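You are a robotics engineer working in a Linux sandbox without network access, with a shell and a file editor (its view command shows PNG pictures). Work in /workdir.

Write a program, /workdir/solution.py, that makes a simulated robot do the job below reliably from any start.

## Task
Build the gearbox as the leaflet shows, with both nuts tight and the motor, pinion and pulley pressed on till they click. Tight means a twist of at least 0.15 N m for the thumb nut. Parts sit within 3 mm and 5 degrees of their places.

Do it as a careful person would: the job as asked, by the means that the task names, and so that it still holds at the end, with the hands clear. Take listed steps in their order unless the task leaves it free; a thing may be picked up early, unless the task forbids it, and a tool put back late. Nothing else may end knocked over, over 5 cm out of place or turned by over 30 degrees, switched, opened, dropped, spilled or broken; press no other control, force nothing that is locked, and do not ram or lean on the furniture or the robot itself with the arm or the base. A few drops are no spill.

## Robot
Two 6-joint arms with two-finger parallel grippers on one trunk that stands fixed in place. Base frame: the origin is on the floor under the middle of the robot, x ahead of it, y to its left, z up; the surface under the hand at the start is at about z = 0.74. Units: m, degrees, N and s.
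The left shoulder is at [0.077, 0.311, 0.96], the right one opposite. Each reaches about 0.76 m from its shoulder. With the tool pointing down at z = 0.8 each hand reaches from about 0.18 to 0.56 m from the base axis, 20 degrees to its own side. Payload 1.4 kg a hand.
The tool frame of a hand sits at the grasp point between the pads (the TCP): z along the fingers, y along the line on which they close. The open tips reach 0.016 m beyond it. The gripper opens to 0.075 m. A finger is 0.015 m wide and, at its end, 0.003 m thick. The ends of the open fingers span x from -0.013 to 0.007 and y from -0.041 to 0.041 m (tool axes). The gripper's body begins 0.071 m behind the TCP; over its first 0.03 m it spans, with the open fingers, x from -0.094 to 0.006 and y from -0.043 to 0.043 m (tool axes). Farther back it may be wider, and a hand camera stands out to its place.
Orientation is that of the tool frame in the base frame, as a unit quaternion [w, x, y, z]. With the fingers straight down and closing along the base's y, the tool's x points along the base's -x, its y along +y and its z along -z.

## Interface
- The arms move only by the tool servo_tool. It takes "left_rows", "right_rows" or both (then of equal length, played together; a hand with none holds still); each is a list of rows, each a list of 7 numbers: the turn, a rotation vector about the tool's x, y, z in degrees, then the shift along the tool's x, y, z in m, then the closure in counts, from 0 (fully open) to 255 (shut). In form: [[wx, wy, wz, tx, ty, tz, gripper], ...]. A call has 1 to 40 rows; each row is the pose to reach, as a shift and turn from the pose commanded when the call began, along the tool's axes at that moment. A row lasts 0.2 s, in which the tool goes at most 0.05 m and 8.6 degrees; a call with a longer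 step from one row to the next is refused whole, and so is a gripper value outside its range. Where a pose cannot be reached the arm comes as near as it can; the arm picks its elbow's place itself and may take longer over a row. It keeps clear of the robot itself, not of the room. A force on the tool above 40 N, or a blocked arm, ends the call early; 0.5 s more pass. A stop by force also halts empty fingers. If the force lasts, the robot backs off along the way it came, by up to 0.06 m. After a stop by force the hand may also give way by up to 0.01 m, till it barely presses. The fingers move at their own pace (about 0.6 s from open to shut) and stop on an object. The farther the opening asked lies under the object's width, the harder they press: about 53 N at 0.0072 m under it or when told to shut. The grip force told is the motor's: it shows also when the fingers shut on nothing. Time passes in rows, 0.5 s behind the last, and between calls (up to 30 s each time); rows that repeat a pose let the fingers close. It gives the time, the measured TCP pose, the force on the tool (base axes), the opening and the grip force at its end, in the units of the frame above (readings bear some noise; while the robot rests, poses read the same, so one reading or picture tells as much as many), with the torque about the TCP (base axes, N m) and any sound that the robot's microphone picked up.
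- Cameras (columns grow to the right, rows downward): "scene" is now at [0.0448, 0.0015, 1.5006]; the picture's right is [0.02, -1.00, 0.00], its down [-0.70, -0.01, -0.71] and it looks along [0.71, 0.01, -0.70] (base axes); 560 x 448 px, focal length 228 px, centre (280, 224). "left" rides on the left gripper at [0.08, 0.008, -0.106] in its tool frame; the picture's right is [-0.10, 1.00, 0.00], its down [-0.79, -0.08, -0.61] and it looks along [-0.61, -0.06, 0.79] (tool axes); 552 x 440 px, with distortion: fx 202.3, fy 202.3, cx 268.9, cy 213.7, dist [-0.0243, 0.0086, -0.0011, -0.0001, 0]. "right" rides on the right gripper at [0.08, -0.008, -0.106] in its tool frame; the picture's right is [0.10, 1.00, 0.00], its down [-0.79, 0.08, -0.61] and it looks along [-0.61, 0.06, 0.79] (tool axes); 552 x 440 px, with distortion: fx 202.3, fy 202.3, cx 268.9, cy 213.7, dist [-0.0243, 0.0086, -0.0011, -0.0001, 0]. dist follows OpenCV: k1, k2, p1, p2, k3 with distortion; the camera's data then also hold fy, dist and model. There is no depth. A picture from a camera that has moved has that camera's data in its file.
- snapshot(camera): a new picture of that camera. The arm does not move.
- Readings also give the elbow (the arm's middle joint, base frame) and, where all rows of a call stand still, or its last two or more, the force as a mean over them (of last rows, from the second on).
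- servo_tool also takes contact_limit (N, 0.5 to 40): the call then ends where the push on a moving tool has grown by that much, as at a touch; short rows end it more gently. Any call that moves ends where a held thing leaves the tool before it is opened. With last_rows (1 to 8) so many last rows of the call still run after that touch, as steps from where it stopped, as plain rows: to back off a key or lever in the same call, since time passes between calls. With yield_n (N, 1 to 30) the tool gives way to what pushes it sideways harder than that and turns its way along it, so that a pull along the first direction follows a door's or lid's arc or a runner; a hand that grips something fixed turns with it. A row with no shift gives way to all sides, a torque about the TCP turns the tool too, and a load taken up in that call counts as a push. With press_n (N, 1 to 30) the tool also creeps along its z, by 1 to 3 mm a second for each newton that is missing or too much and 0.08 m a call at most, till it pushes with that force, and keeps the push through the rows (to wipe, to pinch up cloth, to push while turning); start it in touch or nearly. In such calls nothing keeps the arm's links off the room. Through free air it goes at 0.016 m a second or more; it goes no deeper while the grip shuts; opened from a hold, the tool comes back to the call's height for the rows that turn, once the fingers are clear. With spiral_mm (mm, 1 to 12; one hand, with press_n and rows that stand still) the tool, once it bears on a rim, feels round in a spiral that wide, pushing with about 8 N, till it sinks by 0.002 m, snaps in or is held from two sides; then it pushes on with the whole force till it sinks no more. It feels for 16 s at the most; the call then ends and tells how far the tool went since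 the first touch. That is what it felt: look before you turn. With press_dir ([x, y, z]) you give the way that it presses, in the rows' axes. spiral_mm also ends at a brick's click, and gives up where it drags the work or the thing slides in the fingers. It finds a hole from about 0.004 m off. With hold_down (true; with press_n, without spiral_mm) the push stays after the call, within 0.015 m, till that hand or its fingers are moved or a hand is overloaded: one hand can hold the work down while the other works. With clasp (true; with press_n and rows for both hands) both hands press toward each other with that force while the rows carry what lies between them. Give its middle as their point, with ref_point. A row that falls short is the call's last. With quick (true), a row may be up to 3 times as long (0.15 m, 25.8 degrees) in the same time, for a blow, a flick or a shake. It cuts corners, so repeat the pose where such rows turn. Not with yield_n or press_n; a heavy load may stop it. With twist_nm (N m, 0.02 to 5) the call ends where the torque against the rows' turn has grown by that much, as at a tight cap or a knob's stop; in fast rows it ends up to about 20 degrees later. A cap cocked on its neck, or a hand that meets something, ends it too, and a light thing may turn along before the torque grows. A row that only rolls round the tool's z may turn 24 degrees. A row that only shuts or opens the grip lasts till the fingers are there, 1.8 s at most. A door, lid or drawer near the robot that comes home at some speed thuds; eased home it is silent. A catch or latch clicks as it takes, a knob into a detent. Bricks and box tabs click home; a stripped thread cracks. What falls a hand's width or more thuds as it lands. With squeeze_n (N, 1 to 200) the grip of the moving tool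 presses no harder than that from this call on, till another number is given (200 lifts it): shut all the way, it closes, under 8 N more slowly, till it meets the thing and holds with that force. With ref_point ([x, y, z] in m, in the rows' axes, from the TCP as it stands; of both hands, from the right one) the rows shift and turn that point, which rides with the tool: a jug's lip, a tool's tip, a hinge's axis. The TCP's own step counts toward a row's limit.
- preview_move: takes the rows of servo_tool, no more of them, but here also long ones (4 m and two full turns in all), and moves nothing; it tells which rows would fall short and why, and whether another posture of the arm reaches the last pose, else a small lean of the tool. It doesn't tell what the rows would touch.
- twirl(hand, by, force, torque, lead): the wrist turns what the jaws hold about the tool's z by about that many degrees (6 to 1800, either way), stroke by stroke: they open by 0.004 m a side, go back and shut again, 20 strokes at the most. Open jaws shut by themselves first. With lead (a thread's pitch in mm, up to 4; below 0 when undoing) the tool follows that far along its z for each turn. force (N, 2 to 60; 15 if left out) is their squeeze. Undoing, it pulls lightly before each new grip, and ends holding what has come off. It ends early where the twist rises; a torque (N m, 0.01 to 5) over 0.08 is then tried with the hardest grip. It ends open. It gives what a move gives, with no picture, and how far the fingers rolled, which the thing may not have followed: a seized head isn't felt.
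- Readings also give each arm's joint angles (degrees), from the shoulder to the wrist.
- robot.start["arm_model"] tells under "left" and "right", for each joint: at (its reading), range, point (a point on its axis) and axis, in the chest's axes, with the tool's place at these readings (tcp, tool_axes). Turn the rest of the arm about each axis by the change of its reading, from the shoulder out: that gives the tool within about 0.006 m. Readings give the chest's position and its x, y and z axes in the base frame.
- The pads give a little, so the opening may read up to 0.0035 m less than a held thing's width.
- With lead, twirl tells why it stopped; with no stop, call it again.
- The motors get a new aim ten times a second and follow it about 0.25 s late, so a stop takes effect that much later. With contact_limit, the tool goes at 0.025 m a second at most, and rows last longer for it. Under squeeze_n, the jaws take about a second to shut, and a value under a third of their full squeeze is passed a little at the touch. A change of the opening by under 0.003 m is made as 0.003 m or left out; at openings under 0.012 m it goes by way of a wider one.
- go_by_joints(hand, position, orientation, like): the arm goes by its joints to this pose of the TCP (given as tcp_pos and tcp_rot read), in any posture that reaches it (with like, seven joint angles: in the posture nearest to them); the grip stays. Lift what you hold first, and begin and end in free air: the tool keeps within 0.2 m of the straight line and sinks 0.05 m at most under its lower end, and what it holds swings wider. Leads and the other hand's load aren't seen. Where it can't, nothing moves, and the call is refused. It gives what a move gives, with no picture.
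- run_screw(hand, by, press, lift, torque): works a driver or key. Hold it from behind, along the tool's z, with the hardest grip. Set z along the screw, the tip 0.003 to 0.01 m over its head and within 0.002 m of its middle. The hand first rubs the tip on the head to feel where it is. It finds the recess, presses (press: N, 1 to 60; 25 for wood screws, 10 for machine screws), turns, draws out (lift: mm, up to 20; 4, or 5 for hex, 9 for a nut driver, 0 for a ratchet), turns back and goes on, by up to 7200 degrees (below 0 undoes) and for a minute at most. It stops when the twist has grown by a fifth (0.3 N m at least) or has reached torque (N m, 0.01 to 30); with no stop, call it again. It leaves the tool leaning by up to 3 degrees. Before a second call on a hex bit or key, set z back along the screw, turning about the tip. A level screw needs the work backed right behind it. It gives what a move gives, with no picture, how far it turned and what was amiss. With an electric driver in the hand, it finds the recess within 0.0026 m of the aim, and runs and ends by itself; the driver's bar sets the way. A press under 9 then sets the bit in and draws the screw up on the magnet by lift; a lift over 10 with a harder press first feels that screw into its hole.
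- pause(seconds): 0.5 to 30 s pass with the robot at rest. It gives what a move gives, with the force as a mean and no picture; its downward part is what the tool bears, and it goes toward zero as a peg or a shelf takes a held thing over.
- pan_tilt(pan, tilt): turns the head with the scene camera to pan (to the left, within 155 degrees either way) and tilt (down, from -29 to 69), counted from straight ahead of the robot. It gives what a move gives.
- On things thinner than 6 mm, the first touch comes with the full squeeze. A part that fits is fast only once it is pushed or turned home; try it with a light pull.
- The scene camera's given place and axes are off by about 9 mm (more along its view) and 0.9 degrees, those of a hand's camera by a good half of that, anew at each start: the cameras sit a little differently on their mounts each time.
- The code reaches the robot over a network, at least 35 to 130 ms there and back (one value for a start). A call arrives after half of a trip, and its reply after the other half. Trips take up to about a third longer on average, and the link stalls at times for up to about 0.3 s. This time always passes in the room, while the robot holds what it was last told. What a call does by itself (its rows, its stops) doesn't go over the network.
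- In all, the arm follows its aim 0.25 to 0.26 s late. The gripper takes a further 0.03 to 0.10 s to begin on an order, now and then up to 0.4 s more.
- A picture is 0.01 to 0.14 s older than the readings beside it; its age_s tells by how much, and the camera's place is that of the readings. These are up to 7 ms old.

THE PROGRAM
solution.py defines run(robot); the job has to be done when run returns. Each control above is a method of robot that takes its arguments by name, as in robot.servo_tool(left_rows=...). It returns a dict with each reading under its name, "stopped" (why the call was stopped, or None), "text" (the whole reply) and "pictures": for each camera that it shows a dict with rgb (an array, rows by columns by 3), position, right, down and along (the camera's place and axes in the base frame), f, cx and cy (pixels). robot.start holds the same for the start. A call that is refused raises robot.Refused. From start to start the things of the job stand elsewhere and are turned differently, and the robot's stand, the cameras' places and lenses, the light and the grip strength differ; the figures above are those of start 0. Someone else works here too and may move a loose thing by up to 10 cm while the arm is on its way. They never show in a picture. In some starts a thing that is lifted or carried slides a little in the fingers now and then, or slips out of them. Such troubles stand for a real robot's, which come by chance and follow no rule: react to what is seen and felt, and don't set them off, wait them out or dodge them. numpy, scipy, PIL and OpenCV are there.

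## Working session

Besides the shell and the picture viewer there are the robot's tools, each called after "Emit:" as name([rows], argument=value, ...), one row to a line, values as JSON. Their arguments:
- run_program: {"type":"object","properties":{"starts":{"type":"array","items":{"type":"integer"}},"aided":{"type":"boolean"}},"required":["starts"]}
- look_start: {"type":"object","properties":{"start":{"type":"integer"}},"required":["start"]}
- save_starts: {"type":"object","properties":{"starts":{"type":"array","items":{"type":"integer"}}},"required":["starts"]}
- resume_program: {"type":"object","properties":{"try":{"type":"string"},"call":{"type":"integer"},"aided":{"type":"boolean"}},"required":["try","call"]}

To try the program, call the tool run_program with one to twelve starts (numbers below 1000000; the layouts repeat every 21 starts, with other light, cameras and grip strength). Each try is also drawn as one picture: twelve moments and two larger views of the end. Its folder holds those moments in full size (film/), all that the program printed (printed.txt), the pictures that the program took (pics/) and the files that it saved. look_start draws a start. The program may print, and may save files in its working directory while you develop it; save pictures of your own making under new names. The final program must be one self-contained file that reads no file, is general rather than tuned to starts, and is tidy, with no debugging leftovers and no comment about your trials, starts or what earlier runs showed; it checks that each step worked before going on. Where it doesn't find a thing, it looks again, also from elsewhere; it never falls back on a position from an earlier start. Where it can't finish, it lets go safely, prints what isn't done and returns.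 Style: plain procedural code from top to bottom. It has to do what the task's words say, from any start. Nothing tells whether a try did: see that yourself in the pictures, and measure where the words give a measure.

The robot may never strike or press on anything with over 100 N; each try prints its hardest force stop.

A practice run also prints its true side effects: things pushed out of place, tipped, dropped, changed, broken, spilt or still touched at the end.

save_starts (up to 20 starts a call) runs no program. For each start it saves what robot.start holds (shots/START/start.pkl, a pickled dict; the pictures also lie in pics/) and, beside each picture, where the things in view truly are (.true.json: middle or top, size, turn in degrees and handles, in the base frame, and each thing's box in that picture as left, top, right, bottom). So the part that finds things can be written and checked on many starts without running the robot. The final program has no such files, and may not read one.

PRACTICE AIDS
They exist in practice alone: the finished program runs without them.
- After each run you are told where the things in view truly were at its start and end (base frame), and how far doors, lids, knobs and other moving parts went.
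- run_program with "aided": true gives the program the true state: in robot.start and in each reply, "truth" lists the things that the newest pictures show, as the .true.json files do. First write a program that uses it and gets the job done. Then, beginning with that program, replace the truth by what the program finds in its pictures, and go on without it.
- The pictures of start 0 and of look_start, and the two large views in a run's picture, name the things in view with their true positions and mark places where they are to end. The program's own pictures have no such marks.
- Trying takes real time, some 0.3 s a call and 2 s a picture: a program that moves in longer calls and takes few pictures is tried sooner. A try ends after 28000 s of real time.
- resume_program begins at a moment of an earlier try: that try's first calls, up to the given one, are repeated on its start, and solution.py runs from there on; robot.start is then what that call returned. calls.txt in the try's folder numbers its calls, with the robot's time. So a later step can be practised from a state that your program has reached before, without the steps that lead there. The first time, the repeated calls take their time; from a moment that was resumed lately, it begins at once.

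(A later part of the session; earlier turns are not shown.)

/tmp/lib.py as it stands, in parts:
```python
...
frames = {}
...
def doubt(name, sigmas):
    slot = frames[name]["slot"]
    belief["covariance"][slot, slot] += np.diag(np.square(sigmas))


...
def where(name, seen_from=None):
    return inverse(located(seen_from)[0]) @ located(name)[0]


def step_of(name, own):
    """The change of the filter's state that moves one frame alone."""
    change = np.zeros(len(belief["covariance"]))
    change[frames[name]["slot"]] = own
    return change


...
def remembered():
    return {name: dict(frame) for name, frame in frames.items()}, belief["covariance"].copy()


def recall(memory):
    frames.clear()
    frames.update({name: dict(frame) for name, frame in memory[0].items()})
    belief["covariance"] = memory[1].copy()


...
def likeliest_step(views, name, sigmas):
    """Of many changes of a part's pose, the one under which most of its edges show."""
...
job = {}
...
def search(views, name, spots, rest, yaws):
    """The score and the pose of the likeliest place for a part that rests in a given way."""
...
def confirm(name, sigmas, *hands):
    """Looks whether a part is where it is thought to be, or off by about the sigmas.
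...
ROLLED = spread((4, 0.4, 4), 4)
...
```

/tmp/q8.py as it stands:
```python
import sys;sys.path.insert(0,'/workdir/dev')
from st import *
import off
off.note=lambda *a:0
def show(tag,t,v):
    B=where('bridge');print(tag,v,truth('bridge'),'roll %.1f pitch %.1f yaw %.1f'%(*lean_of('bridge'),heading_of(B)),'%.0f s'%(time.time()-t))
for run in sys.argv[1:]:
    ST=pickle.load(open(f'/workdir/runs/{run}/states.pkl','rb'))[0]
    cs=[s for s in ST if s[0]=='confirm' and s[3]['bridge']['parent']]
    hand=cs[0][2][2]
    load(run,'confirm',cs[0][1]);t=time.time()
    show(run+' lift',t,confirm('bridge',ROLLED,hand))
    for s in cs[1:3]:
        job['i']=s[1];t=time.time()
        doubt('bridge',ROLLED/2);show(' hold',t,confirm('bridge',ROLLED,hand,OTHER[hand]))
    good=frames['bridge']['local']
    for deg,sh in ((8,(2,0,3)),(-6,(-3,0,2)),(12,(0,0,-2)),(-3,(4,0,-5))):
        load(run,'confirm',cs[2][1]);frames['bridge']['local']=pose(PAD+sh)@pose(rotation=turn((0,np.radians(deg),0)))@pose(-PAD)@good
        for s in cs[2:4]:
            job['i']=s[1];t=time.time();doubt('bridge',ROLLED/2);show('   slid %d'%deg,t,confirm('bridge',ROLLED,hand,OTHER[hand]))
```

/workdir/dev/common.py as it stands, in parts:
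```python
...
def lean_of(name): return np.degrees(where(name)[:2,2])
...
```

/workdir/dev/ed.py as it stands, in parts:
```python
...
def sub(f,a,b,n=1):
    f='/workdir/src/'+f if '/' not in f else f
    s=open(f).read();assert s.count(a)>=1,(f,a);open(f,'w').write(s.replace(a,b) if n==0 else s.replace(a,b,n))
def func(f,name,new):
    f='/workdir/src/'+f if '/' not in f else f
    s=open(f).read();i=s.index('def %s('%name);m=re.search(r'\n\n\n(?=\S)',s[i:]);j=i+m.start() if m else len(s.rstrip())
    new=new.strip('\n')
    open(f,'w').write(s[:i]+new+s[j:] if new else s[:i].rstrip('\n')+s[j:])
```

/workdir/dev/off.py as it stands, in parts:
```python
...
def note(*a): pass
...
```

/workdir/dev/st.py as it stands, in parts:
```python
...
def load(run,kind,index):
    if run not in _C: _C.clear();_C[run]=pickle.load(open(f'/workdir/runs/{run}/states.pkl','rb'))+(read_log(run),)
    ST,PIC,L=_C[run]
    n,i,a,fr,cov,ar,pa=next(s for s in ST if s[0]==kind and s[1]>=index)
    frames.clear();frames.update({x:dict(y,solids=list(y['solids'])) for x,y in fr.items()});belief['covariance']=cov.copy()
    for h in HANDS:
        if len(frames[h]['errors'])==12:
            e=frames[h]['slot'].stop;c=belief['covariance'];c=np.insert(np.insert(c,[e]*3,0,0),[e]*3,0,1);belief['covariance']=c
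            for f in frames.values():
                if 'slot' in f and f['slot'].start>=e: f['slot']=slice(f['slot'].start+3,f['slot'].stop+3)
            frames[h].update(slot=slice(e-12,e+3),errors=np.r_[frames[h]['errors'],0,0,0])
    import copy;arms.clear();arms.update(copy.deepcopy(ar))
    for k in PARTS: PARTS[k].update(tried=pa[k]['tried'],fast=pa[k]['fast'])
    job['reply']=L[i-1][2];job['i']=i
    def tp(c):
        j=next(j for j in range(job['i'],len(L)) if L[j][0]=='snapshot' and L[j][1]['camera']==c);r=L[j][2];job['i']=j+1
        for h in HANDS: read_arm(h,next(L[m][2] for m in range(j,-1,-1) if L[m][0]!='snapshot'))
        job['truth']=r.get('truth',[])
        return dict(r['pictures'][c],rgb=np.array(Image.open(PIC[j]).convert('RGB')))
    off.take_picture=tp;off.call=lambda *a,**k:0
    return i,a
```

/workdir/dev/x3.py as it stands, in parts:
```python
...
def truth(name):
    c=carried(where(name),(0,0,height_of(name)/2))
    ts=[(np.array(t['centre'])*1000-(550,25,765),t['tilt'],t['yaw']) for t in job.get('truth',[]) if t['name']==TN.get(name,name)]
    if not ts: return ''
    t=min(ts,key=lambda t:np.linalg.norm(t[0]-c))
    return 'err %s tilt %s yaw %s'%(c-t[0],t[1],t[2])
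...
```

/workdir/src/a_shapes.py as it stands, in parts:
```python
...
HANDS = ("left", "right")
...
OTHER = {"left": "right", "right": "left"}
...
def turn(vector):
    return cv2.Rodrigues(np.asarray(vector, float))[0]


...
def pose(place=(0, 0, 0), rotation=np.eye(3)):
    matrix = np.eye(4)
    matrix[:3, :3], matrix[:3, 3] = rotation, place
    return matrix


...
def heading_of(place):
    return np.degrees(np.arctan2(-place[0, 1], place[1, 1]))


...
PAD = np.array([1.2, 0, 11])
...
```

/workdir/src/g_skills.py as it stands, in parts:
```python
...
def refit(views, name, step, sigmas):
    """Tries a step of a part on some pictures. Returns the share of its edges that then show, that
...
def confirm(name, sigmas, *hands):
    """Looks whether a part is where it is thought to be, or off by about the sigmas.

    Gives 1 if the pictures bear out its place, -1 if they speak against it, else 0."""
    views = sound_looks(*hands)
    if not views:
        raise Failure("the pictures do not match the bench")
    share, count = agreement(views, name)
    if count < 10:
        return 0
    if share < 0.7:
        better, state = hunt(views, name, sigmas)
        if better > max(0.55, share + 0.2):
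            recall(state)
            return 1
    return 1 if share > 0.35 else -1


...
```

```bash
cd /workdir; python3 - <<'E'
import sys;sys.path.insert(0,'/workdir/dev')
from ed import *
func('g_skills.py','slips_of','''
def bar_slips(views):
    """Steps by which the bar may have slid and rolled between the pads, or pitched.

    It takes a second camera to tell a pitch from a slide."""
    origin, along = frames["bridge"]["local"][:3, 3], frames["bridge"]["local"][:3, 1]
    slips = [np.r_[slide * along, roll * along] for slide in range(-12, 13, 4) for roll in (-0.1, 0, 0.1)]
    for degrees in (-12, -9, -6, -3, 3, 6, 9, 12) if len(views) > 1 else ():
        pitch = np.radians([0, degrees, 0])
        slips.append(np.r_[np.cross(pitch, origin - PAD), pitch])
    return [step_of("bridge", slip) for slip in slips]
''')
func('g_skills.py','hunt','''
def hunt(views, name, sigmas):
    """Seeks a pose near by under which more of a part's edges show. Returns that share and state.

    A slip moves the ends of the bar too far to be followed, so its slips are tried one by one."""
    best = refit(views, name, likeliest_step(views, name, sigmas), sigmas)
    if name == "bridge" and frames[name]["parent"] and best[0] < 0.8:
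        memory = remembered()
        best = max([best] + [refit(views, name, step, sigmas) for step in bar_slips(views)], key=first_of)
        note('   slips %.2f' % best[0], (best[1][0][name]["local"][:3, 3] - memory[0][name]["local"][:3, 3]).round(1))
        recall(best[1])
        best = max(best, refit(best[2], name, likeliest_step(best[2], name, sigmas), sigmas), key=first_of)
        recall(memory)
    note('   refit', name, '%.2f' % best[0], (best[1][0][name]["local"][:3, 3] - frames[name]["local"][:3, 3]).round(1))
    return best[:2]
''')
E
sed -i 's/for s in cs\[2:4\]:/for s in cs[2:4][:1+(cs[3][1]>cs[2][1]+2)]:/' /tmp/q8.py
(OMP_NUM_THREADS=1 python3 /tmp/q8.py 021_start1 021_start35 > /tmp/o1 2>&1 & OMP_NUM_THREADS=1 python3 /tmp/q8.py 021_start7 021_start9 >/tmp/o2 2>&1; wait); cat /tmp/o1 /tmp/o2 | cut -c1-150
```

```text
021_start1 lift 1 err [-0.55  2.71 -1.98] tilt 8 yaw -71.0 roll -6.8 pitch -3.8 yaw 19.0 11 s
 hold 1 err [ 0.42 -0.61  0.19] tilt 7 yaw -89.0 roll -6.6 pitch 0.4 yaw 1.1 19 s
 hold 1 err [ 0.32  0.52 -0.14] tilt 6 yaw -90.0 roll -6.2 pitch 0.6 yaw 0.2 1 s
   slid 8 1 err [ 0.14 -2.43 -3.42] tilt 5 yaw -90.0 roll -5.8 pitch -7.8 yaw -0.1 22 s
Traceback (most recent call last):
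  File "/tmp/q8.py", line 20, in <module>
    job['i']=s[1];t=time.time();doubt('bridge',ROLLED/2);show('   slid %d'%deg,t,confirm('bridge',ROLLED,hand,OTHER[hand]))
                                                                                 ~~~~~~~^^^^^^^^^^^^^^^^^^^^^^^^^^^^^^^^^^
  File "/tmp/lib.py", line 1567, in confirm
    raise Failure("the pictures do not match the bench")
off.Failure: the pictures do not match the bench
021_start7 lift 1 err [ 0.03 -0.32  0.05] tilt 1 yaw -75.0 roll 0.1 pitch -0.9 yaw 15.1 11 s
 hold 1 err [-0.45  0.37  0.57] tilt 1 yaw -89.0 roll 0.4 pitch 0.3 yaw 0.7 1 s
 hold 1 err [-0.41 -0.08  0.03] tilt 0 yaw -90.0 roll -0.4 pitch -0.2 yaw -0.1 1 s
   slid 8 1 err [ 0.49 -0.5  -5.2 ] tilt 1 yaw -90.0 roll -0.5 pitch -8.5 yaw -0.8 21 s
Traceback (most recent call last):
  File "/tmp/q8.py", line 20, in <module>
    job['i']=s[1];t=time.time();doubt('bridge',ROLLED/2);show('   slid %d'%deg,t,confirm('bridge',ROLLED,hand,OTHER[hand]))
                                                                                 ~~~~~~~^^^^^^^^^^^^^^^^^^^^^^^^^^^^^^^^^^
  File "/tmp/lib.py", line 1567, in confirm
    raise Failure("the pictures do not match the bench")
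off.Failure: the pictures do not match the bench
```

```bash
cd /workdir; cat > /tmp/q8.py <<'E'
import sys;sys.path.insert(0,'/workdir/dev')
from st import *
import off
off.note=lambda *a:0
def show(tag,t,v):
    B=where('bridge');print(tag,v,truth('bridge'),'roll %.1f pitch %.1f yaw %.1f'%(*lean_of('bridge'),heading_of(B)),'%.0f s'%(time.time()-t))
for run in sys.argv[1:]:
    ST=pickle.load(open(f'/workdir/runs/{run}/states.pkl','rb'))[0]
    cs=[s for s in ST if s[0]=='confirm' and s[3]['bridge']['parent']]
    hand=cs[0][2][2]
    load(run,'confirm',cs[2][1]);t=time.time();show(run,t,confirm('bridge',ROLLED,hand,OTHER[hand]));good=frames['bridge']['local']
    for deg,sh in ((8,(2,0,3)),(-6,(-3,0,2)),(12,(0,0,-2)),(-3,(4,0,-5))):
        load(run,'confirm',cs[1][1]);frames['bridge']['local']=pose(PAD+sh)@pose(rotation=turn((0,np.radians(deg),0)))@pose(-PAD)@good
        off.note=lambda *a:print('        ',*a)
        for s in cs[1:3]:
            job['i']=s[1];t=time.time();doubt('bridge',ROLLED/2)
            try: show('   slid %d'%deg,t,confirm('bridge',ROLLED,hand,OTHER[hand]))
            except BaseException as e: print(repr(e))
E
(OMP_NUM_THREADS=1 python3 /tmp/q8.py 021_start12 > /tmp/o1 2>&1 & OMP_NUM_THREADS=1 python3 /tmp/q8.py 021_start38 >/tmp/o2 2>&1; wait); cat /tmp/o1 /tmp/o2 | cut -c1-150
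```

```text
021_start12 1 err [-0.65 -0.3   0.66] tilt 0 yaw -91.0 roll -0.5 pitch 0.2 yaw -0.4 1 s
            look failed left 0.02
            slips 0.51 [  6.3  -0.4 -11. ]
            refit bridge 0.51 [  6.3  -0.4 -11. ]
   slid 8 1 err [ 0.21  3.   -5.11] tilt 0 yaw -91.0 roll -4.2 pitch -7.2 yaw 1.7 24 s
            look failed left 0.02
            slips 0.48 [-3.8 -0.  -0.4]
            refit bridge 0.79 [-5.9 -0.  -0.6]
   slid 8 1 err [-0.47  0.6  -0.22] tilt 0 yaw -90.0 roll -0.7 pitch -0.1 yaw -0.1 24 s
            slips 0.76 [ 4.8 -0.1  2.1]
            refit bridge 0.89 [ 5.4 -0.   1.8]
   slid -6 1 err [ 0.41  0.37 -0.06] tilt 1 yaw -89.0 roll 0.2 pitch -0.4 yaw 0.5 20 s
   slid -6 1 err [-0.63 -0.3   0.67] tilt 0 yaw -91.0 roll -0.5 pitch 0.2 yaw -0.3 1 s
            look failed left 0.02
            slips 0.55 [-2.5 -0.3 -0.2]
            refit bridge 0.77 [-4.2 -0.1  3.2]
   slid 12 1 err [-0.76 -0.14  0.34] tilt 0 yaw -91.0 roll -0.8 pitch 0.5 yaw -0.5 21 s
   slid 12 1 err [-0.7  -0.3   0.62] tilt 0 yaw -91.0 roll -0.5 pitch 0.2 yaw -0.3 1 s
            slips 0.88 [-5.9  0.1  6.5]
            refit bridge 0.88 [-5.9  0.1  6.5]
   slid -3 1 err [ 0.4   0.44 -0.05] tilt 1 yaw -89.0 roll -0.1 pitch -0.4 yaw 0.6 17 s
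   slid -3 1 err [-0.63 -0.3   0.67] tilt 0 yaw -91.0 roll -0.6 pitch 0.2 yaw -0.3 1 s
021_start38 1 err [ 1.23 -0.55  0.51] tilt 1 yaw -90.0 roll -0.6 pitch -0.3 yaw -0.1 1 s
            slips 0.77 [-4.9 -0.1 -3.3]
            refit bridge 0.82 [-4.3 -0.2 -4.1]
   slid 8 1 err [ 0.67 -1.38 -0.06] tilt 0 yaw -90.0 roll -0.1 pitch -0.1 yaw 0.4 22 s
   slid 8 1 err [ 1.26 -0.79  0.5 ] tilt 1 yaw -90.0 roll -1.0 pitch -0.3 yaw -0.1 1 s
            slips 0.79 [ 2.  -0.1  1.2]
            refit bridge 0.87 [ 2.9 -0.1  0.1]
   slid -6 1 err [ 0.55 -0.94 -0.03] tilt 0 yaw -90.0 roll 0.1 pitch -0.2 yaw 0.3 23 s
   slid -6 1 err [ 1.22 -0.77  0.5 ] tilt 1 yaw -90.0 roll -0.8 pitch -0.3 yaw -0.2 1 s
            slips 0.90 [-6.6 -0.  -0.4]
            refit bridge 0.90 [-6.6 -0.  -0.4]
   slid 12 1 err [ 0.48 -0.03  0.07] tilt 0 yaw -90.0 roll 0.2 pitch -0.3 yaw 0.3 22 s
   slid 12 1 err [ 1.22 -0.45  0.5 ] tilt 1 yaw -90.0 roll -0.5 pitch -0.4 yaw -0.1 1 s
            slips 0.91 [-5.3 -0.   5.9]
            refit bridge 0.91 [-5.3 -0.   5.9]
   slid -3 1 err [ 0.54 -0.34  0.03] tilt 0 yaw -90.0 roll 0.2 pitch -0.3 yaw 0.4 18 s
   slid -3 1 err [ 1.25 -0.56  0.48] tilt 1 yaw -90.0 roll -0.6 pitch -0.3 yaw -0.1 1 s
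```

```bash
cd /workdir; cat > /tmp/q7.py <<'E'
import glob,re,sys,ast,collections
import numpy as np
R=[]
for f in sorted(glob.glob('/workdir/runs/01[5-9]_*/dev.txt')+glob.glob('/workdir/runs/02*/dev.txt')):
    part=None
    for l in open(f):
        m=re.search(r'===== (.*?) (left|right)',l)
        if m: part=m.group(1)
        m=re.search(r'held (\[\[.*?\]\]) \[(.*?)\].*err \[(.*)\]',l)
        if m and part=='bridge':
            s=ast.literal_eval(m.group(1));c=sum(x[1] for x in s);sh=sum(x[0]*x[1] for x in s)/max(c,1)
            if len(s)>1: R.append((round(sh,2),round(float(np.linalg.norm(np.array(m.group(3).split(),float))),1),f.split('/')[3][:3]+f.split('/')[3][9:]))
print(len(R),sorted(R)[:28])
E
python3 /tmp/q7.py
```

```text
165 [(0.34, 4.0, '01835'), (0.36, 3.2, '01835'), (0.37, 3.4, '01835'), (0.38, 3.1, '01835'), (0.42, 3.3, '01835'), (0.42, 3.9, '01835'), (0.43, 3.5, '01835'), (0.43, 8.9, '0211'), (0.45, 9.5, '0211'), (0.46, 0.8, '02135'), (0.46, 10.0, '0211'), (0.47, 3.5, '01835'), (0.49, 2.9, '01835'), (0.49, 2.9, '01835'), (0.5, 5.2, '02052'), (0.53, 5.2, '02052'), (0.59, 4.5, '02052'), (0.59, 5.4, '02052'), (0.6, 4.6, '02052'), (0.6, 4.9, '02052'), (0.62, 7.4, '02035'), (0.63, 1.0, '02047'), (0.69, 2.4, '02052'), (0.71, 4.1, '01835'), (0.72, 0.4, '01521'), (0.74, 0.8, '02112'), (0.74, 1.4, '02138'), (0.75, 0.2, '01521')]
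```

```bash
cd /workdir; python3 - <<'E'
import sys;sys.path.insert(0,'/workdir/dev')
from ed import *
sub('g_skills.py','''    if name == "bridge" and frames[name]["parent"] and best[0] < 0.8:''','''    if is_held_bar(name) and best[0] < 0.8:''')
sub('g_skills.py','''def bar_slips(views):''','''def is_held_bar(name):
    return name == "bridge" and frames[name]["parent"] in HANDS


def bar_slips(views):''')
sub('g_skills.py','''    Gives 1 if the pictures bear out its place, -1 if they speak against it, else 0."""''','''    Gives 1 if the pictures bear out its place, -1 if they speak against it, else 0. The long
    edges of the bar fit even where it has slid, so more is asked of it."""''')
sub('g_skills.py','''    return 1 if share > 0.35 else -1''','''    return 1 if share > (0.55 if is_held_bar(name) else 0.35) else -1''')
E
sed -n '/^def enter/,/^def press/p' src/h_parts.py; sh dev/build.sh x7; (OMP_NUM_THREADS=1 timeout 560 python3 -u dev/mock.py 3 slide:bridge "drop:first nut" > /tmp/m2.txt 2>&1 &  OMP_NUM_THREADS=1 timeout 560 python3 -u dev/mock.py 10 "slide:red gear" drop:bridge slide:pinion > /tmp/m1.txt 2>&1; wait); tail -n 14 /tmp/m1.txt /tmp/m2.txt | cut -c1-200
```

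```text
def enter(hand, name):
    """Carries a part to its pin and threads it on."""
    entry = PARTS[name]["entry"]
    lift(hand, name)
    if name == "bridge":
        confirm(name, ROLLED, hand)
    for _ in range(3):
        travel(hand, tool_over(hand, name, entry + 7))
        go_and_watch(OTHER[hand])
        for _ in range(2 if name == "bridge" else 1):
            sure = check_hold(hand, name)
            settle(hand, tool_over(hand, name, entry + 4), tool_over(hand, name, entry + 10), 0.9, 2, 3)
        if not sure:
            continue
        lower(hand, where(name)[2, 3] - entry + 4)
        note_status('down', hand, name)
        for radius in (1.5, 2, 2.7):
            if on_its_pin(name):
                return
            if radius > 1.5 and not check_hold(hand, name):
                break
            wiggle(hand, name, radius, radius / 2 * (name in ("motor", "bridge")))
        if on_its_pin(name):
            return
    raise Failure(f"the {name} does not go on")


def press(hand, name):
2214 solution.py
==> /tmp/m1.txt <==
MOCK slide:pinion
MOCK slide:red gear
MOCK swing 14
MOCK drop:bridge
At the bridge: the bridge has slipped out.
MOCK swing -0
The gearbox is built.
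clock 590 real 178
blue gear [0. 0. 0.]; white gear [0. 0. 0.]; yellow gear [0. 0. 0.]; motor [0. 0. 0.]; pinion [0. 0. 0.]; long spacer [0. 0. 0.]; short spacer [0. 0. 0.]; bridge [0. 0. 0.]; first nut [0. 0. 0.]; seco
==> /tmp/m2.txt <==
MOCK swing 14
MOCK slide:bridge
MOCK drop:first nut
At the second nut: the second nut has slipped out.
The gearbox is built.
clock 570 real 193
blue gear [0. 0. 0.]; white gear [0. 0. 0.]; yellow gear [0. 0. 0.]; motor [0. 0. 0.]; pinion [0. 0. 0.]; long spacer [0. 0. 0.]; short spacer [0. 0. 0.]; bridge [0. 0. 0.]; first nut [0. 0. 0.]; seco
```

```bash
cd /workdir; rm -rf dev/src_023; cp -r src dev/src_023; python3 dev/final.py /workdir/solution.py; python3 -m py_compile solution.py; grep -n "note\b\|note_\|truth\|_tb\|open(" solution.py | head; grep -n "^\s*#" solution.py | grep -v -- "-----" | cut -c1-130; sed -n '/^def refit/,/^def on_side/p' solution.py
```

```text
unused globals {'run'}
UNDEFINED move {'step'}
2131 lines
127:# The lowest corner and the middle of a pad, in tool axes.
205:# width: between the pads; low: the fingertips' height on the part; y, seat: its place on the
206:# plate; entry: the height at which it meets its pin. The order is the leaflet's.
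227:# The degrees by which each part may lie tipped over, and the parts whose two ends are alike.
318:# What hangs on an arm's posture: errors of its six joints, and a shift of its tool.
516:# log(red / green), log(blue / green) and log(brightness / the board's) of each stuff: on
517:# upright faces, which mirror the green board, on top faces, and the spread of both.
1192:# The robot refuses to bring its arms much nearer to each other than this.
1663:# Poses from which the board is searched: x, y, z, heading and tilt.
1667:# Large parts are sought first, so that a small one is not taken for a piece of a large one.
def refit(views, name, step, sigmas):
    """Tries a step of a part on some pictures. Returns the share of its edges that then show, that
    state and the views as they were fitted."""
    memory, views = remembered(), [dict(view) for view in views]
    nudge(step)
    doubt(name, sigmas / 4)
    for view in views:
        fit(view)
    outcome = agreement(views, name)[0], remembered(), views
    recall(memory)
    return outcome


def is_held_bar(name):
    return name == "bridge" and frames[name]["parent"] in HANDS


def bar_slips(views):
    """Steps by which the bar may have slid and rolled between the pads, or pitched.

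    It takes a second camera to tell a pitch from a slide."""
    origin, along = frames["bridge"]["local"][:3, 3], frames["bridge"]["local"][:3, 1]
    slips = [np.r_[slide * along, roll * along] for slide in range(-12, 13, 4) for roll in (-0.1, 0, 0.1)]
    for degrees in (-12, -9, -6, -3, 3, 6, 9, 12) if len(views) > 1 else ():
        pitch = np.radians([0, degrees, 0])
        slips.append(np.r_[np.cross(pitch, origin - PAD), pitch])
    return [step_of("bridge", slip) for slip in slips]


def hunt(views, name, sigmas):
    """Seeks a pose near by under which more of a part's edges show. Returns that share and state.

    A slip moves the ends of the bar too far to be followed, so its slips are tried one by one."""
    best = refit(views, name, likeliest_step(views, name, sigmas), sigmas)
    if is_held_bar(name) and best[0] < 0.8:
        memory = remembered()
        best = max([best] + [refit(views, name, step, sigmas) for step in bar_slips(views)], key=first_of)
        recall(best[1])
        best = max(best, refit(best[2], name, likeliest_step(best[2], name, sigmas), sigmas), key=first_of)
        recall(memory)
    return best[:2]


def confirm(name, sigmas, *hands):
    """Looks whether a part is where it is thought to be, or off by about the sigmas.

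    Gives 1 if the pictures bear out its place, -1 if they speak against it, else 0. The long
    edges of the bar fit even where it has slid, so more is asked of it."""
    views = sound_looks(*hands)
    if not views:
        raise Failure("the pictures do not match the bench")
    share, count = agreement(views, name)
    if count < 10:
        return 0
    if share < 0.7:
        better, state = hunt(views, name, sigmas)
        if better > max(0.55, share + 0.2):
            recall(state)
            return 1
    return 1 if share > (0.55 if is_held_bar(name) else 0.35) else -1


def on_side(hand, x, y, z, heading, tilt):
```

Emit:
run_program(starts=[18,19,20,42,43,45,46,49,55,90,98,115])

```text
start 18: the program ran to its end; ended at 1150 s after 593 calls; force stops 0; side effects: none; picture: runs/023_start18/film.png
truly, at the start (base frame, m): white double gear middle [0.547, 0.27, 0.772], turned -90.0 degrees; yellow double gear middle [0.629, 0.27, 0.772], turned -90.0 degrees; blue double gear middle [0.465, 0.27, 0.772], turned -90.0 degrees; red output gear middle [0.465, -0.22, 0.79], turned -90.0 degrees; long spacer middle [0.575, 0.19, 0.774], turned -90.0 degrees; short spacer middle [0.635, 0.19, 0.77], turned -90.0 degrees; pillar sleeve middle [0.575, -0.145, 0.785], turned -90.0 degrees; pillar sleeve middle [0.635, -0.145, 0.785], turned -90.0 degrees; bridge bar middle [0.65, 0.028, 0.777], turned -90.0 degrees; gearbox motor middle [0.455, 0.19, 0.782], turned -90.0 degrees; pinion gear middle [0.515, 0.19, 0.778], turned -90.0 degrees; thumb nut middle [0.455, -0.145, 0.772], turned -90.0 degrees; thumb nut middle [0.515, -0.145, 0.772], turned -90.0 degrees; output pulley middle [0.56, -0.22, 0.771], turned -90.0 degrees
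truly, at the end (base frame, m): white double gear middle [0.545, 0.066, 0.799], turned -141.0 degrees; yellow double gear middle [0.545, 0.04, 0.791], turned -141.0 degrees; blue double gear middle [0.545, 0.012, 0.783], turned -101.0 degrees; red output gear middle [0.545, -0.018, 0.802], turned -90.0 degrees; long spacer middle [0.545, 0.066, 0.782], turned -146.0 degrees; short spacer middle [0.545, 0.04, 0.778], turned -90.0 degrees; pillar sleeve middle [0.546, 0.12, 0.793], turned -98.0 degrees; pillar sleeve middle [0.544, -0.065, 0.793], turned -82.0 degrees; bridge bar middle [0.545, 0.027, 0.815], turned -91.0 degrees; gearbox motor middle [0.545, 0.09, 0.79], turned -91.0 degrees; pinion gear middle [0.545, 0.09, 0.805], turned -87.0 degrees; thumb nut middle [0.544, -0.065, 0.825], turned -128.0 degrees; thumb nut middle [0.545, 0.12, 0.825], turned -103.0 degrees; output pulley middle [0.545, -0.018, 0.825], turned -90.0 degrees; gearbox plate middle [0.545, 0.027, 0.797], turned -90.0 degrees; gearbox board middle [0.55, 0.025, 0.759], turned -90.0 degrees
The gearbox is built.

start 19: the program ran to its end; ended at 1176 s after 644 calls; force stops 0; side effects: none; picture: runs/023_start19/film.png
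truly, at the start (base frame, m): white double gear middle [0.547, 0.27, 0.772], turned -90.0 degrees; yellow double gear middle [0.629, 0.27, 0.772], turned -90.0 degrees; blue double gear middle [0.465, 0.27, 0.772], turned -90.0 degrees; red output gear middle [0.465, -0.22, 0.79], turned -90.0 degrees; long spacer middle [0.575, 0.19, 0.774], turned -90.0 degrees; short spacer middle [0.635, 0.19, 0.77], turned -90.0 degrees; pillar sleeve middle [0.575, -0.145, 0.785], turned -90.0 degrees; pillar sleeve middle [0.635, -0.145, 0.785], turned -90.0 degrees; bridge bar middle [0.65, 0.028, 0.777], turned -90.0 degrees; gearbox motor middle [0.455, 0.19, 0.782], turned -90.0 degrees; pinion gear middle [0.515, 0.19, 0.778], turned -90.0 degrees; thumb nut middle [0.455, -0.145, 0.772], turned -90.0 degrees; thumb nut middle [0.515, -0.145, 0.772], turned -90.0 degrees; output pulley middle [0.56, -0.22, 0.771], turned -90.0 degrees
truly, at the end (base frame, m): white double gear middle [0.545, 0.066, 0.799], turned -141.0 degrees; yellow double gear middle [0.545, 0.04, 0.791], turned -141.0 degrees; blue double gear middle [0.545, 0.012, 0.783], turned -100.0 degrees; red output gear middle [0.545, -0.018, 0.802], turned -89.0 degrees; long spacer middle [0.545, 0.066, 0.782], turned -149.0 degrees; short spacer middle [0.545, 0.04, 0.778], turned -90.0 degrees; pillar sleeve middle [0.545, 0.12, 0.793], turned -97.0 degrees; pillar sleeve middle [0.544, -0.065, 0.793], turned -91.0 degrees; bridge bar middle [0.545, 0.027, 0.815], turned -90.0 degrees; gearbox motor middle [0.545, 0.09, 0.79], turned -91.0 degrees; pinion gear middle [0.545, 0.09, 0.805], turned -100.0 degrees; thumb nut middle [0.544, -0.065, 0.825], turned -125.0 degrees; thumb nut middle [0.545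, 0.12, 0.825], turned -97.0 degrees; output pulley middle [0.545, -0.018, 0.825], turned -70.0 degrees; gearbox plate middle [0.545, 0.027, 0.797], turned -90.0 degrees; gearbox board middle [0.55, 0.025, 0.759], turned -90.0 degrees
At the bridge: the bridge has slipped out.
The gearbox is built.

start 20: the program ran to its end; ended at 1103 s after 597 calls; force stops 0; side effects: none; picture: runs/023_start20/film.png
truly, at the start (base frame, m): white double gear middle [0.547, 0.27, 0.772], turned -90.0 degrees; yellow double gear middle [0.629, 0.27, 0.772], turned -90.0 degrees; blue double gear middle [0.465, 0.27, 0.772], turned -90.0 degrees; red output gear middle [0.465, -0.22, 0.79], turned -90.0 degrees; long spacer middle [0.575, 0.19, 0.774], turned -90.0 degrees; short spacer middle [0.635, 0.19, 0.77], turned -90.0 degrees; pillar sleeve middle [0.575, -0.145, 0.785], turned -90.0 degrees; pillar sleeve middle [0.635, -0.145, 0.785], turned -90.0 degrees; bridge bar middle [0.65, 0.027, 0.777], turned -90.0 degrees; gearbox motor middle [0.455, 0.19, 0.782], turned -90.0 degrees; pinion gear middle [0.515, 0.19, 0.778], turned -90.0 degrees; thumb nut middle [0.455, -0.145, 0.772], turned -90.0 degrees; thumb nut middle [0.515, -0.145, 0.772], turned -90.0 degrees; output pulley middle [0.56, -0.22, 0.771], turned -90.0 degrees
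truly, at the end (base frame, m): white double gear middle [0.545, 0.066, 0.799], turned -151.0 degrees; yellow double gear middle [0.545, 0.04, 0.791], turned -141.0 degrees; blue double gear middle [0.545, 0.012, 0.783], turned -101.0 degrees; red output gear middle [0.545, -0.018, 0.802], turned -90.0 degrees; long spacer middle [0.545, 0.066, 0.782], turned -149.0 degrees; short spacer middle [0.545, 0.04, 0.778], turned -89.0 degrees; pillar sleeve middle [0.545, 0.12, 0.793], turned -100.0 degrees; pillar sleeve middle [0.544, -0.065, 0.793], turned -81.0 degrees; bridge bar middle [0.544, 0.027, 0.815], turned -90.0 degrees; gearbox motor middle [0.545, 0.09, 0.79], turned -91.0 degrees; pinion gear middle [0.545, 0.09, 0.805], turned -100.0 degrees; thumb nut middle [0.544, -0.065, 0.825], turned -141.0 degrees; thumb nut middle [0.545, 0.12, 0.825], turned -104.0 degrees; output pulley middle [0.545, -0.018, 0.825], turned -90.0 degrees; gearbox plate middle [0.545, 0.027, 0.797], turned -90.0 degrees; gearbox board middle [0.55, 0.025, 0.759], turned -90.0 degrees
The gearbox is built.

start 42: the program ran to its end; ended at 1187 s after 617 calls; force stops 0; side effects: none; picture: runs/023_start42/film.png
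truly, at the start (base frame, m): white double gear middle [0.547, 0.27, 0.772], turned -90.0 degrees; yellow double gear middle [0.629, 0.27, 0.772], turned -90.0 degrees; blue double gear middle [0.465, 0.27, 0.772], turned -90.0 degrees; red output gear middle [0.465, -0.22, 0.79], turned -90.0 degrees; long spacer middle [0.575, 0.19, 0.774], turned -90.0 degrees; short spacer middle [0.635, 0.19, 0.77], turned -90.0 degrees; pillar sleeve middle [0.575, -0.145, 0.785], turned -90.0 degrees; pillar sleeve middle [0.635, -0.145, 0.785], turned -90.0 degrees; bridge bar middle [0.65, 0.028, 0.777], turned -90.0 degrees; gearbox motor middle [0.455, 0.19, 0.782], turned -90.0 degrees; pinion gear middle [0.515, 0.19, 0.778], turned -90.0 degrees; thumb nut middle [0.455, -0.145, 0.772], turned -90.0 degrees; thumb nut middle [0.515, -0.145, 0.772], turned -90.0 degrees; output pulley middle [0.56, -0.22, 0.771], turned -90.0 degrees
truly, at the end (base frame, m): white double gear middle [0.545, 0.066, 0.799], turned -141.0 degrees; yellow double gear middle [0.545, 0.04, 0.791], turned -140.0 degrees; blue double gear middle [0.545, 0.012, 0.783], turned -110.0 degrees; red output gear middle [0.544, -0.018, 0.802], turned -91.0 degrees; long spacer middle [0.545, 0.066, 0.782], turned -150.0 degrees; short spacer middle [0.545, 0.04, 0.778], turned -89.0 degrees; pillar sleeve middle [0.545, 0.12, 0.793], turned -98.0 degrees; pillar sleeve middle [0.544, -0.065, 0.793], turned -91.0 degrees; bridge bar middle [0.544, 0.028, 0.815], turned -90.0 degrees; gearbox motor middle [0.545, 0.09, 0.79], turned -91.0 degrees; pinion gear middle [0.545, 0.09, 0.805], turned -99.0 degrees; thumb nut middle [0.544, -0.065, 0.825], turned -122.0 degrees; thumb nut middle [0.545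, 0.12, 0.825], turned -106.0 degrees; output pulley middle [0.544, -0.018, 0.825], turned -60.0 degrees; gearbox plate middle [0.545, 0.027, 0.797], turned -90.0 degrees; gearbox board middle [0.55, 0.025, 0.759], turned -90.0 degrees
The gearbox is built.

start 43: the program ran to its end; ended at 1171 s after 606 calls; force stops 0; side effects: none; picture: runs/023_start43/film.png
truly, at the start (base frame, m): white double gear middle [0.547, 0.27, 0.772], turned -90.0 degrees; yellow double gear middle [0.629, 0.27, 0.772], turned -90.0 degrees; blue double gear middle [0.465, 0.27, 0.772], turned -90.0 degrees; red output gear middle [0.465, -0.22, 0.79], turned -90.0 degrees; long spacer middle [0.575, 0.19, 0.774], turned -90.0 degrees; short spacer middle [0.635, 0.19, 0.77], turned -90.0 degrees; pillar sleeve middle [0.575, -0.145, 0.785], turned -90.0 degrees; pillar sleeve middle [0.635, -0.145, 0.785], turned -90.0 degrees; bridge bar middle [0.65, 0.028, 0.777], turned -90.0 degrees; gearbox motor middle [0.455, 0.19, 0.782], turned -90.0 degrees; pinion gear middle [0.515, 0.19, 0.778], turned -90.0 degrees; thumb nut middle [0.455, -0.145, 0.772], turned -90.0 degrees; thumb nut middle [0.515, -0.145, 0.772], turned -90.0 degrees; output pulley middle [0.56, -0.22, 0.771], turned -90.0 degrees
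truly, at the end (base frame, m): white double gear middle [0.545, 0.066, 0.799], turned -141.0 degrees; yellow double gear middle [0.545, 0.04, 0.791], turned -141.0 degrees; blue double gear middle [0.545, 0.012, 0.783], turned -102.0 degrees; red output gear middle [0.545, -0.018, 0.802], turned -100.0 degrees; long spacer middle [0.545, 0.066, 0.782], turned -148.0 degrees; short spacer middle [0.545, 0.04, 0.778], turned -90.0 degrees; pillar sleeve middle [0.545, 0.12, 0.793], turned -88.0 degrees; pillar sleeve middle [0.544, -0.065, 0.793], turned -81.0 degrees; bridge bar middle [0.544, 0.027, 0.815], turned -90.0 degrees; gearbox motor middle [0.545, 0.09, 0.79], turned -90.0 degrees; pinion gear middle [0.545, 0.09, 0.805], turned -90.0 degrees; thumb nut middle [0.544, -0.065, 0.825], turned -128.0 degrees; thumb nut middle [0.545, 0.12, 0.825], turned -100.0 degrees; output pulley middle [0.545, -0.018, 0.825], turned -60.0 degrees; gearbox plate middle [0.545, 0.027, 0.797], turned -90.0 degrees; gearbox board middle [0.55, 0.025, 0.759], turned -90.0 degrees
The gearbox is built.

start 45: the program ran to its end; ended at 1115 s after 611 calls; force stops 0; side effects: none; picture: runs/023_start45/film.png
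truly, at the start (base frame, m): white double gear middle [0.547, 0.27, 0.772], turned -90.0 degrees; yellow double gear middle [0.629, 0.27, 0.772], turned -90.0 degrees; blue double gear middle [0.465, 0.27, 0.772], turned -90.0 degrees; red output gear middle [0.465, -0.22, 0.79], turned -90.0 degrees; pillar sleeve middle [0.575, -0.145, 0.785], turned -90.0 degrees; pillar sleeve middle [0.635, -0.145, 0.785], turned -90.0 degrees; bridge bar middle [0.65, 0.027, 0.777], turned -90.0 degrees; gearbox motor middle [0.455, 0.19, 0.782], turned -90.0 degrees; pinion gear middle [0.515, 0.19, 0.778], turned -90.0 degrees; thumb nut middle [0.455, -0.145, 0.772], turned -90.0 degrees; thumb nut middle [0.515, -0.145, 0.772], turned -90.0 degrees; output pulley middle [0.56, -0.22, 0.771], turned -90.0 degrees; gearbox plate middle [0.545, 0.028, 0.797], turned -90.0 degrees; gearbox board middle [0.55, 0.025, 0.759], turned -90.0 degrees
truly, at the end (base frame, m): white double gear middle [0.545, 0.066, 0.799], turned -141.0 degrees; yellow double gear middle [0.545, 0.04, 0.791], turned -140.0 degrees; blue double gear middle [0.545, 0.012, 0.783], turned -101.0 degrees; red output gear middle [0.544, -0.018, 0.802], turned -90.0 degrees; long spacer middle [0.545, 0.066, 0.782], turned -151.0 degrees; short spacer middle [0.545, 0.04, 0.778], turned -89.0 degrees; pillar sleeve middle [0.546, 0.12, 0.793], turned -95.0 degrees; pillar sleeve middle [0.544, -0.065, 0.793], turned -90.0 degrees; bridge bar middle [0.545, 0.027, 0.815], turned -91.0 degrees; gearbox motor middle [0.545, 0.09, 0.79], turned -91.0 degrees; pinion gear middle [0.545, 0.09, 0.805], turned -100.0 degrees; thumb nut middle [0.544, -0.065, 0.825], turned -131.0 degrees; thumb nut middle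 [0.545, 0.12, 0.825], turned -102.0 degrees; output pulley middle [0.544, -0.018, 0.825], turned -60.0 degrees; gearbox plate middle [0.545, 0.027, 0.797], turned -90.0 degrees; gearbox board middle [0.55, 0.025, 0.759], turned -90.0 degrees
The gearbox is built.

start 46: the program ran to its end; ended at 1217 s after 671 calls; force stops 0; side effects: none; picture: runs/023_start46/film.png
truly, at the start (base frame, m): white double gear middle [0.547, 0.27, 0.772], turned -90.0 degrees; yellow double gear middle [0.629, 0.27, 0.772], turned -90.0 degrees; blue double gear middle [0.465, 0.27, 0.772], turned -90.0 degrees; red output gear middle [0.465, -0.22, 0.79], turned -90.0 degrees; long spacer middle [0.575, 0.19, 0.774], turned -90.0 degrees; short spacer middle [0.635, 0.19, 0.77], turned -90.0 degrees; pillar sleeve middle [0.575, -0.145, 0.785], turned -90.0 degrees; pillar sleeve middle [0.635, -0.145, 0.785], turned -90.0 degrees; bridge bar middle [0.65, 0.027, 0.777], turned -90.0 degrees; gearbox motor middle [0.455, 0.19, 0.782], turned -90.0 degrees; pinion gear middle [0.515, 0.19, 0.778], turned -90.0 degrees; thumb nut middle [0.455, -0.145, 0.772], turned -90.0 degrees; thumb nut middle [0.515, -0.145, 0.772], turned -90.0 degrees; output pulley middle [0.56, -0.22, 0.771], turned -90.0 degrees
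truly, at the end (base frame, m): white double gear middle [0.545, 0.066, 0.799], turned -141.0 degrees; yellow double gear middle [0.545, 0.039, 0.791], turned -141.0 degrees; blue double gear middle [0.545, 0.012, 0.783], turned -101.0 degrees; red output gear middle [0.545, -0.019, 0.802], turned -90.0 degrees; long spacer middle [0.545, 0.065, 0.782], turned -147.0 degrees; short spacer middle [0.545, 0.039, 0.778], turned -89.0 degrees; pillar sleeve middle [0.545, 0.119, 0.793], turned -93.0 degrees; pillar sleeve middle [0.544, -0.066, 0.793], turned -91.0 degrees; bridge bar middle [0.544, 0.028, 0.815], turned -90.0 degrees; gearbox motor middle [0.545, 0.09, 0.79], turned -91.0 degrees; pinion gear middle [0.545, 0.09, 0.805], turned -100.0 degrees; thumb nut middle [0.544, -0.065, 0.825], turned -121.0 degrees; thumb nut middle [0.546, 0.12, 0.825], turned -96.0 degrees; output pulley middle [0.545, -0.019, 0.825], turned -70.0 degrees; gearbox plate middle [0.545, 0.027, 0.797], turned -90.0 degrees; gearbox board middle [0.55, 0.025, 0.759], turned -90.0 degrees
The gearbox is built.

start 49: the program ran to its end; ended at 1253 s after 648 calls; force stops 0; side effects: none; picture: runs/023_start49/film.png
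truly, at the start (base frame, m): white double gear middle [0.547, 0.27, 0.772], turned -90.0 degrees; yellow double gear middle [0.629, 0.27, 0.772], turned -90.0 degrees; blue double gear middle [0.465, 0.27, 0.772], turned -90.0 degrees; red output gear middle [0.465, -0.22, 0.79], turned -90.0 degrees; long spacer middle [0.575, 0.19, 0.774], turned -90.0 degrees; short spacer middle [0.635, 0.19, 0.77], turned -90.0 degrees; pillar sleeve middle [0.575, -0.145, 0.785], turned -90.0 degrees; pillar sleeve middle [0.635, -0.145, 0.785], turned -90.0 degrees; bridge bar middle [0.65, 0.027, 0.777], turned -90.0 degrees; gearbox motor middle [0.455, 0.19, 0.782], turned -90.0 degrees; pinion gear middle [0.515, 0.19, 0.778], turned -90.0 degrees; thumb nut middle [0.455, -0.145, 0.772], turned -90.0 degrees; thumb nut middle [0.515, -0.145, 0.772], turned -90.0 degrees; output pulley middle [0.56, -0.22, 0.771], turned -90.0 degrees
truly, at the end (base frame, m): white double gear middle [0.545, 0.066, 0.799], turned -151.0 degrees; yellow double gear middle [0.545, 0.04, 0.791], turned -141.0 degrees; blue double gear middle [0.545, 0.012, 0.783], turned -100.0 degrees; red output gear middle [0.545, -0.018, 0.802], turned -90.0 degrees; long spacer middle [0.545, 0.066, 0.782], turned -151.0 degrees; short spacer middle [0.545, 0.04, 0.778], turned -90.0 degrees; pillar sleeve middle [0.546, 0.12, 0.793], turned -93.0 degrees; pillar sleeve middle [0.544, -0.065, 0.793], turned -81.0 degrees; bridge bar middle [0.545, 0.027, 0.815], turned -90.0 degrees; gearbox motor middle [0.545, 0.09, 0.79], turned -90.0 degrees; pinion gear middle [0.545, 0.09, 0.805], turned -100.0 degrees; thumb nut middle [0.544, -0.065, 0.825], turned -140.0 degrees; thumb nut middle [0.546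, 0.12, 0.825], turned -103.0 degrees; output pulley middle [0.545, -0.018, 0.825], turned -70.0 degrees; gearbox plate middle [0.545, 0.028, 0.797], turned -90.0 degrees; gearbox board middle [0.55, 0.025, 0.759], turned -90.0 degrees
The gearbox is built.

start 55: the program ran to its end; ended at 1016 s after 309 calls; force stops 0; side effects: none; picture: runs/023_start55/film.png
truly, at the start (base frame, m): white double gear middle [0.547, 0.27, 0.772], turned -90.0 degrees; yellow double gear middle [0.629, 0.27, 0.772], turned -90.0 degrees; blue double gear middle [0.465, 0.27, 0.772], turned -90.0 degrees; red output gear middle [0.465, -0.22, 0.79], turned -90.0 degrees; long spacer middle [0.575, 0.19, 0.774], turned -90.0 degrees; short spacer middle [0.635, 0.19, 0.77], turned -90.0 degrees; pillar sleeve middle [0.575, -0.145, 0.785], turned -90.0 degrees; pillar sleeve middle [0.635, -0.145, 0.785], turned -90.0 degrees; bridge bar middle [0.65, 0.028, 0.777], turned -90.0 degrees; gearbox motor middle [0.455, 0.19, 0.782], turned -90.0 degrees; pinion gear middle [0.515, 0.19, 0.778], turned -90.0 degrees; thumb nut middle [0.455, -0.145, 0.772], turned -90.0 degrees; thumb nut middle [0.515, -0.145, 0.772], turned -90.0 degrees; output pulley middle [0.56, -0.22, 0.771], turned -90.0 degrees
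truly, at the end (base frame, m): white double gear middle [0.547, 0.27, 0.772], turned -90.0 degrees; yellow double gear middle [0.629, 0.27, 0.772], turned -90.0 degrees; blue double gear middle [0.465, 0.27, 0.772], turned -90.0 degrees; red output gear middle [0.465, -0.22, 0.79], turned -90.0 degrees; long spacer middle [0.575, 0.19, 0.774], turned -90.0 degrees; short spacer middle [0.635, 0.19, 0.77], turned -90.0 degrees; pillar sleeve middle [0.575, -0.145, 0.785], turned -90.0 degrees; pillar sleeve middle [0.635, -0.145, 0.785], turned -90.0 degrees; bridge bar middle [0.65, 0.028, 0.777], turned -90.0 degrees; gearbox motor middle [0.545, 0.09, 0.791], turned -87.0 degrees; pinion gear middle [0.515, 0.19, 0.778], turned -90.0 degrees; thumb nut middle [0.455, -0.145, 0.772], turned -90.0 degrees; thumb nut middle [0.515, -0.145, 0.772], turned -90.0 degrees; output pulley middle [0.56, -0.22, 0.771], turned -90.0 degrees; gearbox plate middle [0.545, 0.027, 0.797], turned -90.0 degrees; gearbox board middle [0.55, 0.025, 0.759], turned -90.0 degrees
At the motor: the motor is not where it was.
At the motor: the motor is not to be seen.
At the motor: the motor is not to be seen.
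At the motor: the motor is not to be seen.
At the motor: the motor is not to be seen.
At the motor: the motor is not to be seen.
At the motor: the motor is not to be seen.
At the motor: the motor is not to be seen.
At the motor: the motor is not to be seen.
At the motor: the motor is not to be seen.
At the motor: the motor is not to be seen.
Not done: motor, pinion, long spacer, short spacer, red gear, blue gear, yellow gear, white gear, first sleeve, second sleeve, bridge, first nut, second nut, pulley.

start 90: the program ran to its end; ended at 1148 s after 628 calls; force stops 0; side effects: none; picture: runs/023_start90/film.png
truly, at the start (base frame, m): white double gear middle [0.547, 0.27, 0.772], turned -90.0 degrees; yellow double gear middle [0.629, 0.27, 0.772], turned -90.0 degrees; blue double gear middle [0.465, 0.27, 0.772], turned -90.0 degrees; red output gear middle [0.465, -0.22, 0.79], turned -90.0 degrees; long spacer middle [0.575, 0.19, 0.774], turned -90.0 degrees; short spacer middle [0.635, 0.19, 0.77], turned -90.0 degrees; pillar sleeve middle [0.575, -0.145, 0.785], turned -90.0 degrees; pillar sleeve middle [0.635, -0.145, 0.785], turned -90.0 degrees; bridge bar middle [0.65, 0.028, 0.777], turned -90.0 degrees; gearbox motor middle [0.455, 0.19, 0.782], turned -90.0 degrees; pinion gear middle [0.515, 0.19, 0.778], turned -90.0 degrees; thumb nut middle [0.455, -0.145, 0.772], turned -90.0 degrees; thumb nut middle [0.515, -0.145, 0.772], turned -90.0 degrees; output pulley middle [0.56, -0.22, 0.771], turned -90.0 degrees
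truly, at the end (base frame, m): white double gear middle [0.545, 0.066, 0.799], turned -141.0 degrees; yellow double gear middle [0.545, 0.04, 0.791], turned -140.0 degrees; blue double gear middle [0.545, 0.012, 0.783], turned -101.0 degrees; red output gear middle [0.545, -0.018, 0.802], turned -91.0 degrees; long spacer middle [0.545, 0.066, 0.782], turned -40.0 degrees; short spacer middle [0.545, 0.04, 0.778], turned -87.0 degrees; pillar sleeve middle [0.545, 0.12, 0.793], turned -111.0 degrees; pillar sleeve middle [0.544, -0.065, 0.793], turned -82.0 degrees; bridge bar middle [0.544, 0.027, 0.815], turned -90.0 degrees; gearbox motor middle [0.545, 0.09, 0.79], turned -91.0 degrees; pinion gear middle [0.545, 0.09, 0.805], turned -99.0 degrees; thumb nut middle [0.544, -0.065, 0.825], turned -117.0 degrees; thumb nut middle [0.545, 0.12, 0.825], turned -100.0 degrees; output pulley middle [0.545, -0.018, 0.825], turned -71.0 degrees; gearbox plate middle [0.545, 0.027, 0.797], turned -90.0 degrees; gearbox board middle [0.55, 0.025, 0.759], turned -90.0 degrees
The gearbox is built.

start 98: the program ran to its end; ended at 1160 s after 615 calls; force stops 0; side effects: none; picture: runs/023_start98/film.png
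truly, at the start (base frame, m): white double gear middle [0.547, 0.27, 0.772], turned -90.0 degrees; yellow double gear middle [0.629, 0.27, 0.772], turned -90.0 degrees; blue double gear middle [0.465, 0.27, 0.772], turned -90.0 degrees; red output gear middle [0.465, -0.22, 0.79], turned -90.0 degrees; long spacer middle [0.575, 0.19, 0.774], turned -90.0 degrees; pillar sleeve middle [0.575, -0.145, 0.785], turned -90.0 degrees; pillar sleeve middle [0.635, -0.145, 0.785], turned -90.0 degrees; bridge bar middle [0.65, 0.028, 0.777], turned -90.0 degrees; gearbox motor middle [0.455, 0.19, 0.782], turned -90.0 degrees; pinion gear middle [0.515, 0.19, 0.778], turned -90.0 degrees; thumb nut middle [0.455, -0.145, 0.772], turned -90.0 degrees; thumb nut middle [0.515, -0.145, 0.772], turned -90.0 degrees; output pulley middle [0.56, -0.22, 0.771], turned -90.0 degrees; gearbox plate middle [0.545, 0.028, 0.797], turned -90.0 degrees; gearbox board middle [0.55, 0.025, 0.759], turned -90.0 degrees
truly, at the end (base frame, m): white double gear middle [0.545, 0.066, 0.799], turned -140.0 degrees; yellow double gear middle [0.545, 0.04, 0.791], turned -141.0 degrees; blue double gear middle [0.545, 0.012, 0.783], turned -101.0 degrees; red output gear middle [0.545, -0.018, 0.802], turned -91.0 degrees; long spacer middle [0.545, 0.066, 0.782], turned -40.0 degrees; short spacer middle [0.545, 0.04, 0.778], turned -90.0 degrees; pillar sleeve middle [0.546, 0.12, 0.793], turned -98.0 degrees; pillar sleeve middle [0.544, -0.065, 0.793], turned -80.0 degrees; bridge bar middle [0.544, 0.027, 0.815], turned -90.0 degrees; gearbox motor middle [0.545, 0.09, 0.79], turned -90.0 degrees; pinion gear middle [0.545, 0.09, 0.805], turned -100.0 degrees; thumb nut middle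 [0.544, -0.065, 0.825], turned -127.0 degrees; thumb nut middle [0.545, 0.12, 0.825], turned -97.0 degrees; output pulley middle [0.545, -0.018, 0.825], turned -70.0 degrees; gearbox plate middle [0.545, 0.027, 0.797], turned -90.0 degrees; gearbox board middle [0.55, 0.025, 0.759], turned -90.0 degrees
The gearbox is built.

start 115: the program ran to its end; ended at 1169 s after 620 calls; force stops 0; side effects: none; picture: runs/023_start115/film.png
truly, at the start (base frame, m): white double gear middle [0.547, 0.27, 0.772], turned -90.0 degrees; yellow double gear middle [0.629, 0.27, 0.772], turned -90.0 degrees; blue double gear middle [0.465, 0.27, 0.772], turned -90.0 degrees; red output gear middle [0.465, -0.22, 0.79], turned -90.0 degrees; long spacer middle [0.575, 0.19, 0.774], turned -90.0 degrees; short spacer middle [0.635, 0.19, 0.77], turned -90.0 degrees; pillar sleeve middle [0.575, -0.145, 0.785], turned -90.0 degrees; pillar sleeve middle [0.635, -0.145, 0.785], turned -90.0 degrees; bridge bar middle [0.65, 0.027, 0.777], turned -90.0 degrees; gearbox motor middle [0.455, 0.19, 0.782], turned -90.0 degrees; pinion gear middle [0.515, 0.19, 0.778], turned -90.0 degrees; thumb nut middle [0.455, -0.145, 0.772], turned -90.0 degrees; thumb nut middle [0.515, -0.145, 0.772], turned -90.0 degrees; output pulley middle [0.56, -0.22, 0.771], turned -90.0 degrees
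truly, at the end (base frame, m): white double gear middle [0.545, 0.066, 0.799], turned -141.0 degrees; yellow double gear middle [0.545, 0.04, 0.791], turned -141.0 degrees; blue double gear middle [0.545, 0.012, 0.783], turned -101.0 degrees; red output gear middle [0.544, -0.018, 0.802], turned -99.0 degrees; long spacer middle [0.545, 0.066, 0.782], turned -150.0 degrees; short spacer middle [0.545, 0.04, 0.778], turned -90.0 degrees; pillar sleeve middle [0.545, 0.119, 0.793], turned -96.0 degrees; pillar sleeve middle [0.544, -0.065, 0.793], turned -91.0 degrees; bridge bar middle [0.544, 0.027, 0.815], turned -90.0 degrees; gearbox motor middle [0.545, 0.09, 0.79], turned -91.0 degrees; pinion gear middle [0.545, 0.09, 0.805], turned -100.0 degrees; thumb nut middle [0.544, -0.065, 0.825], turned -129.0 degrees; thumb nut middle [0.545, 0.12, 0.825], turned -102.0 degrees; output pulley middle [0.544, -0.018, 0.825], turned -70.0 degrees; gearbox plate middle [0.545, 0.027, 0.797], turned -90.0 degrees; gearbox board middle [0.55, 0.025, 0.759], turned -90.0 degrees
The gearbox is built.
```

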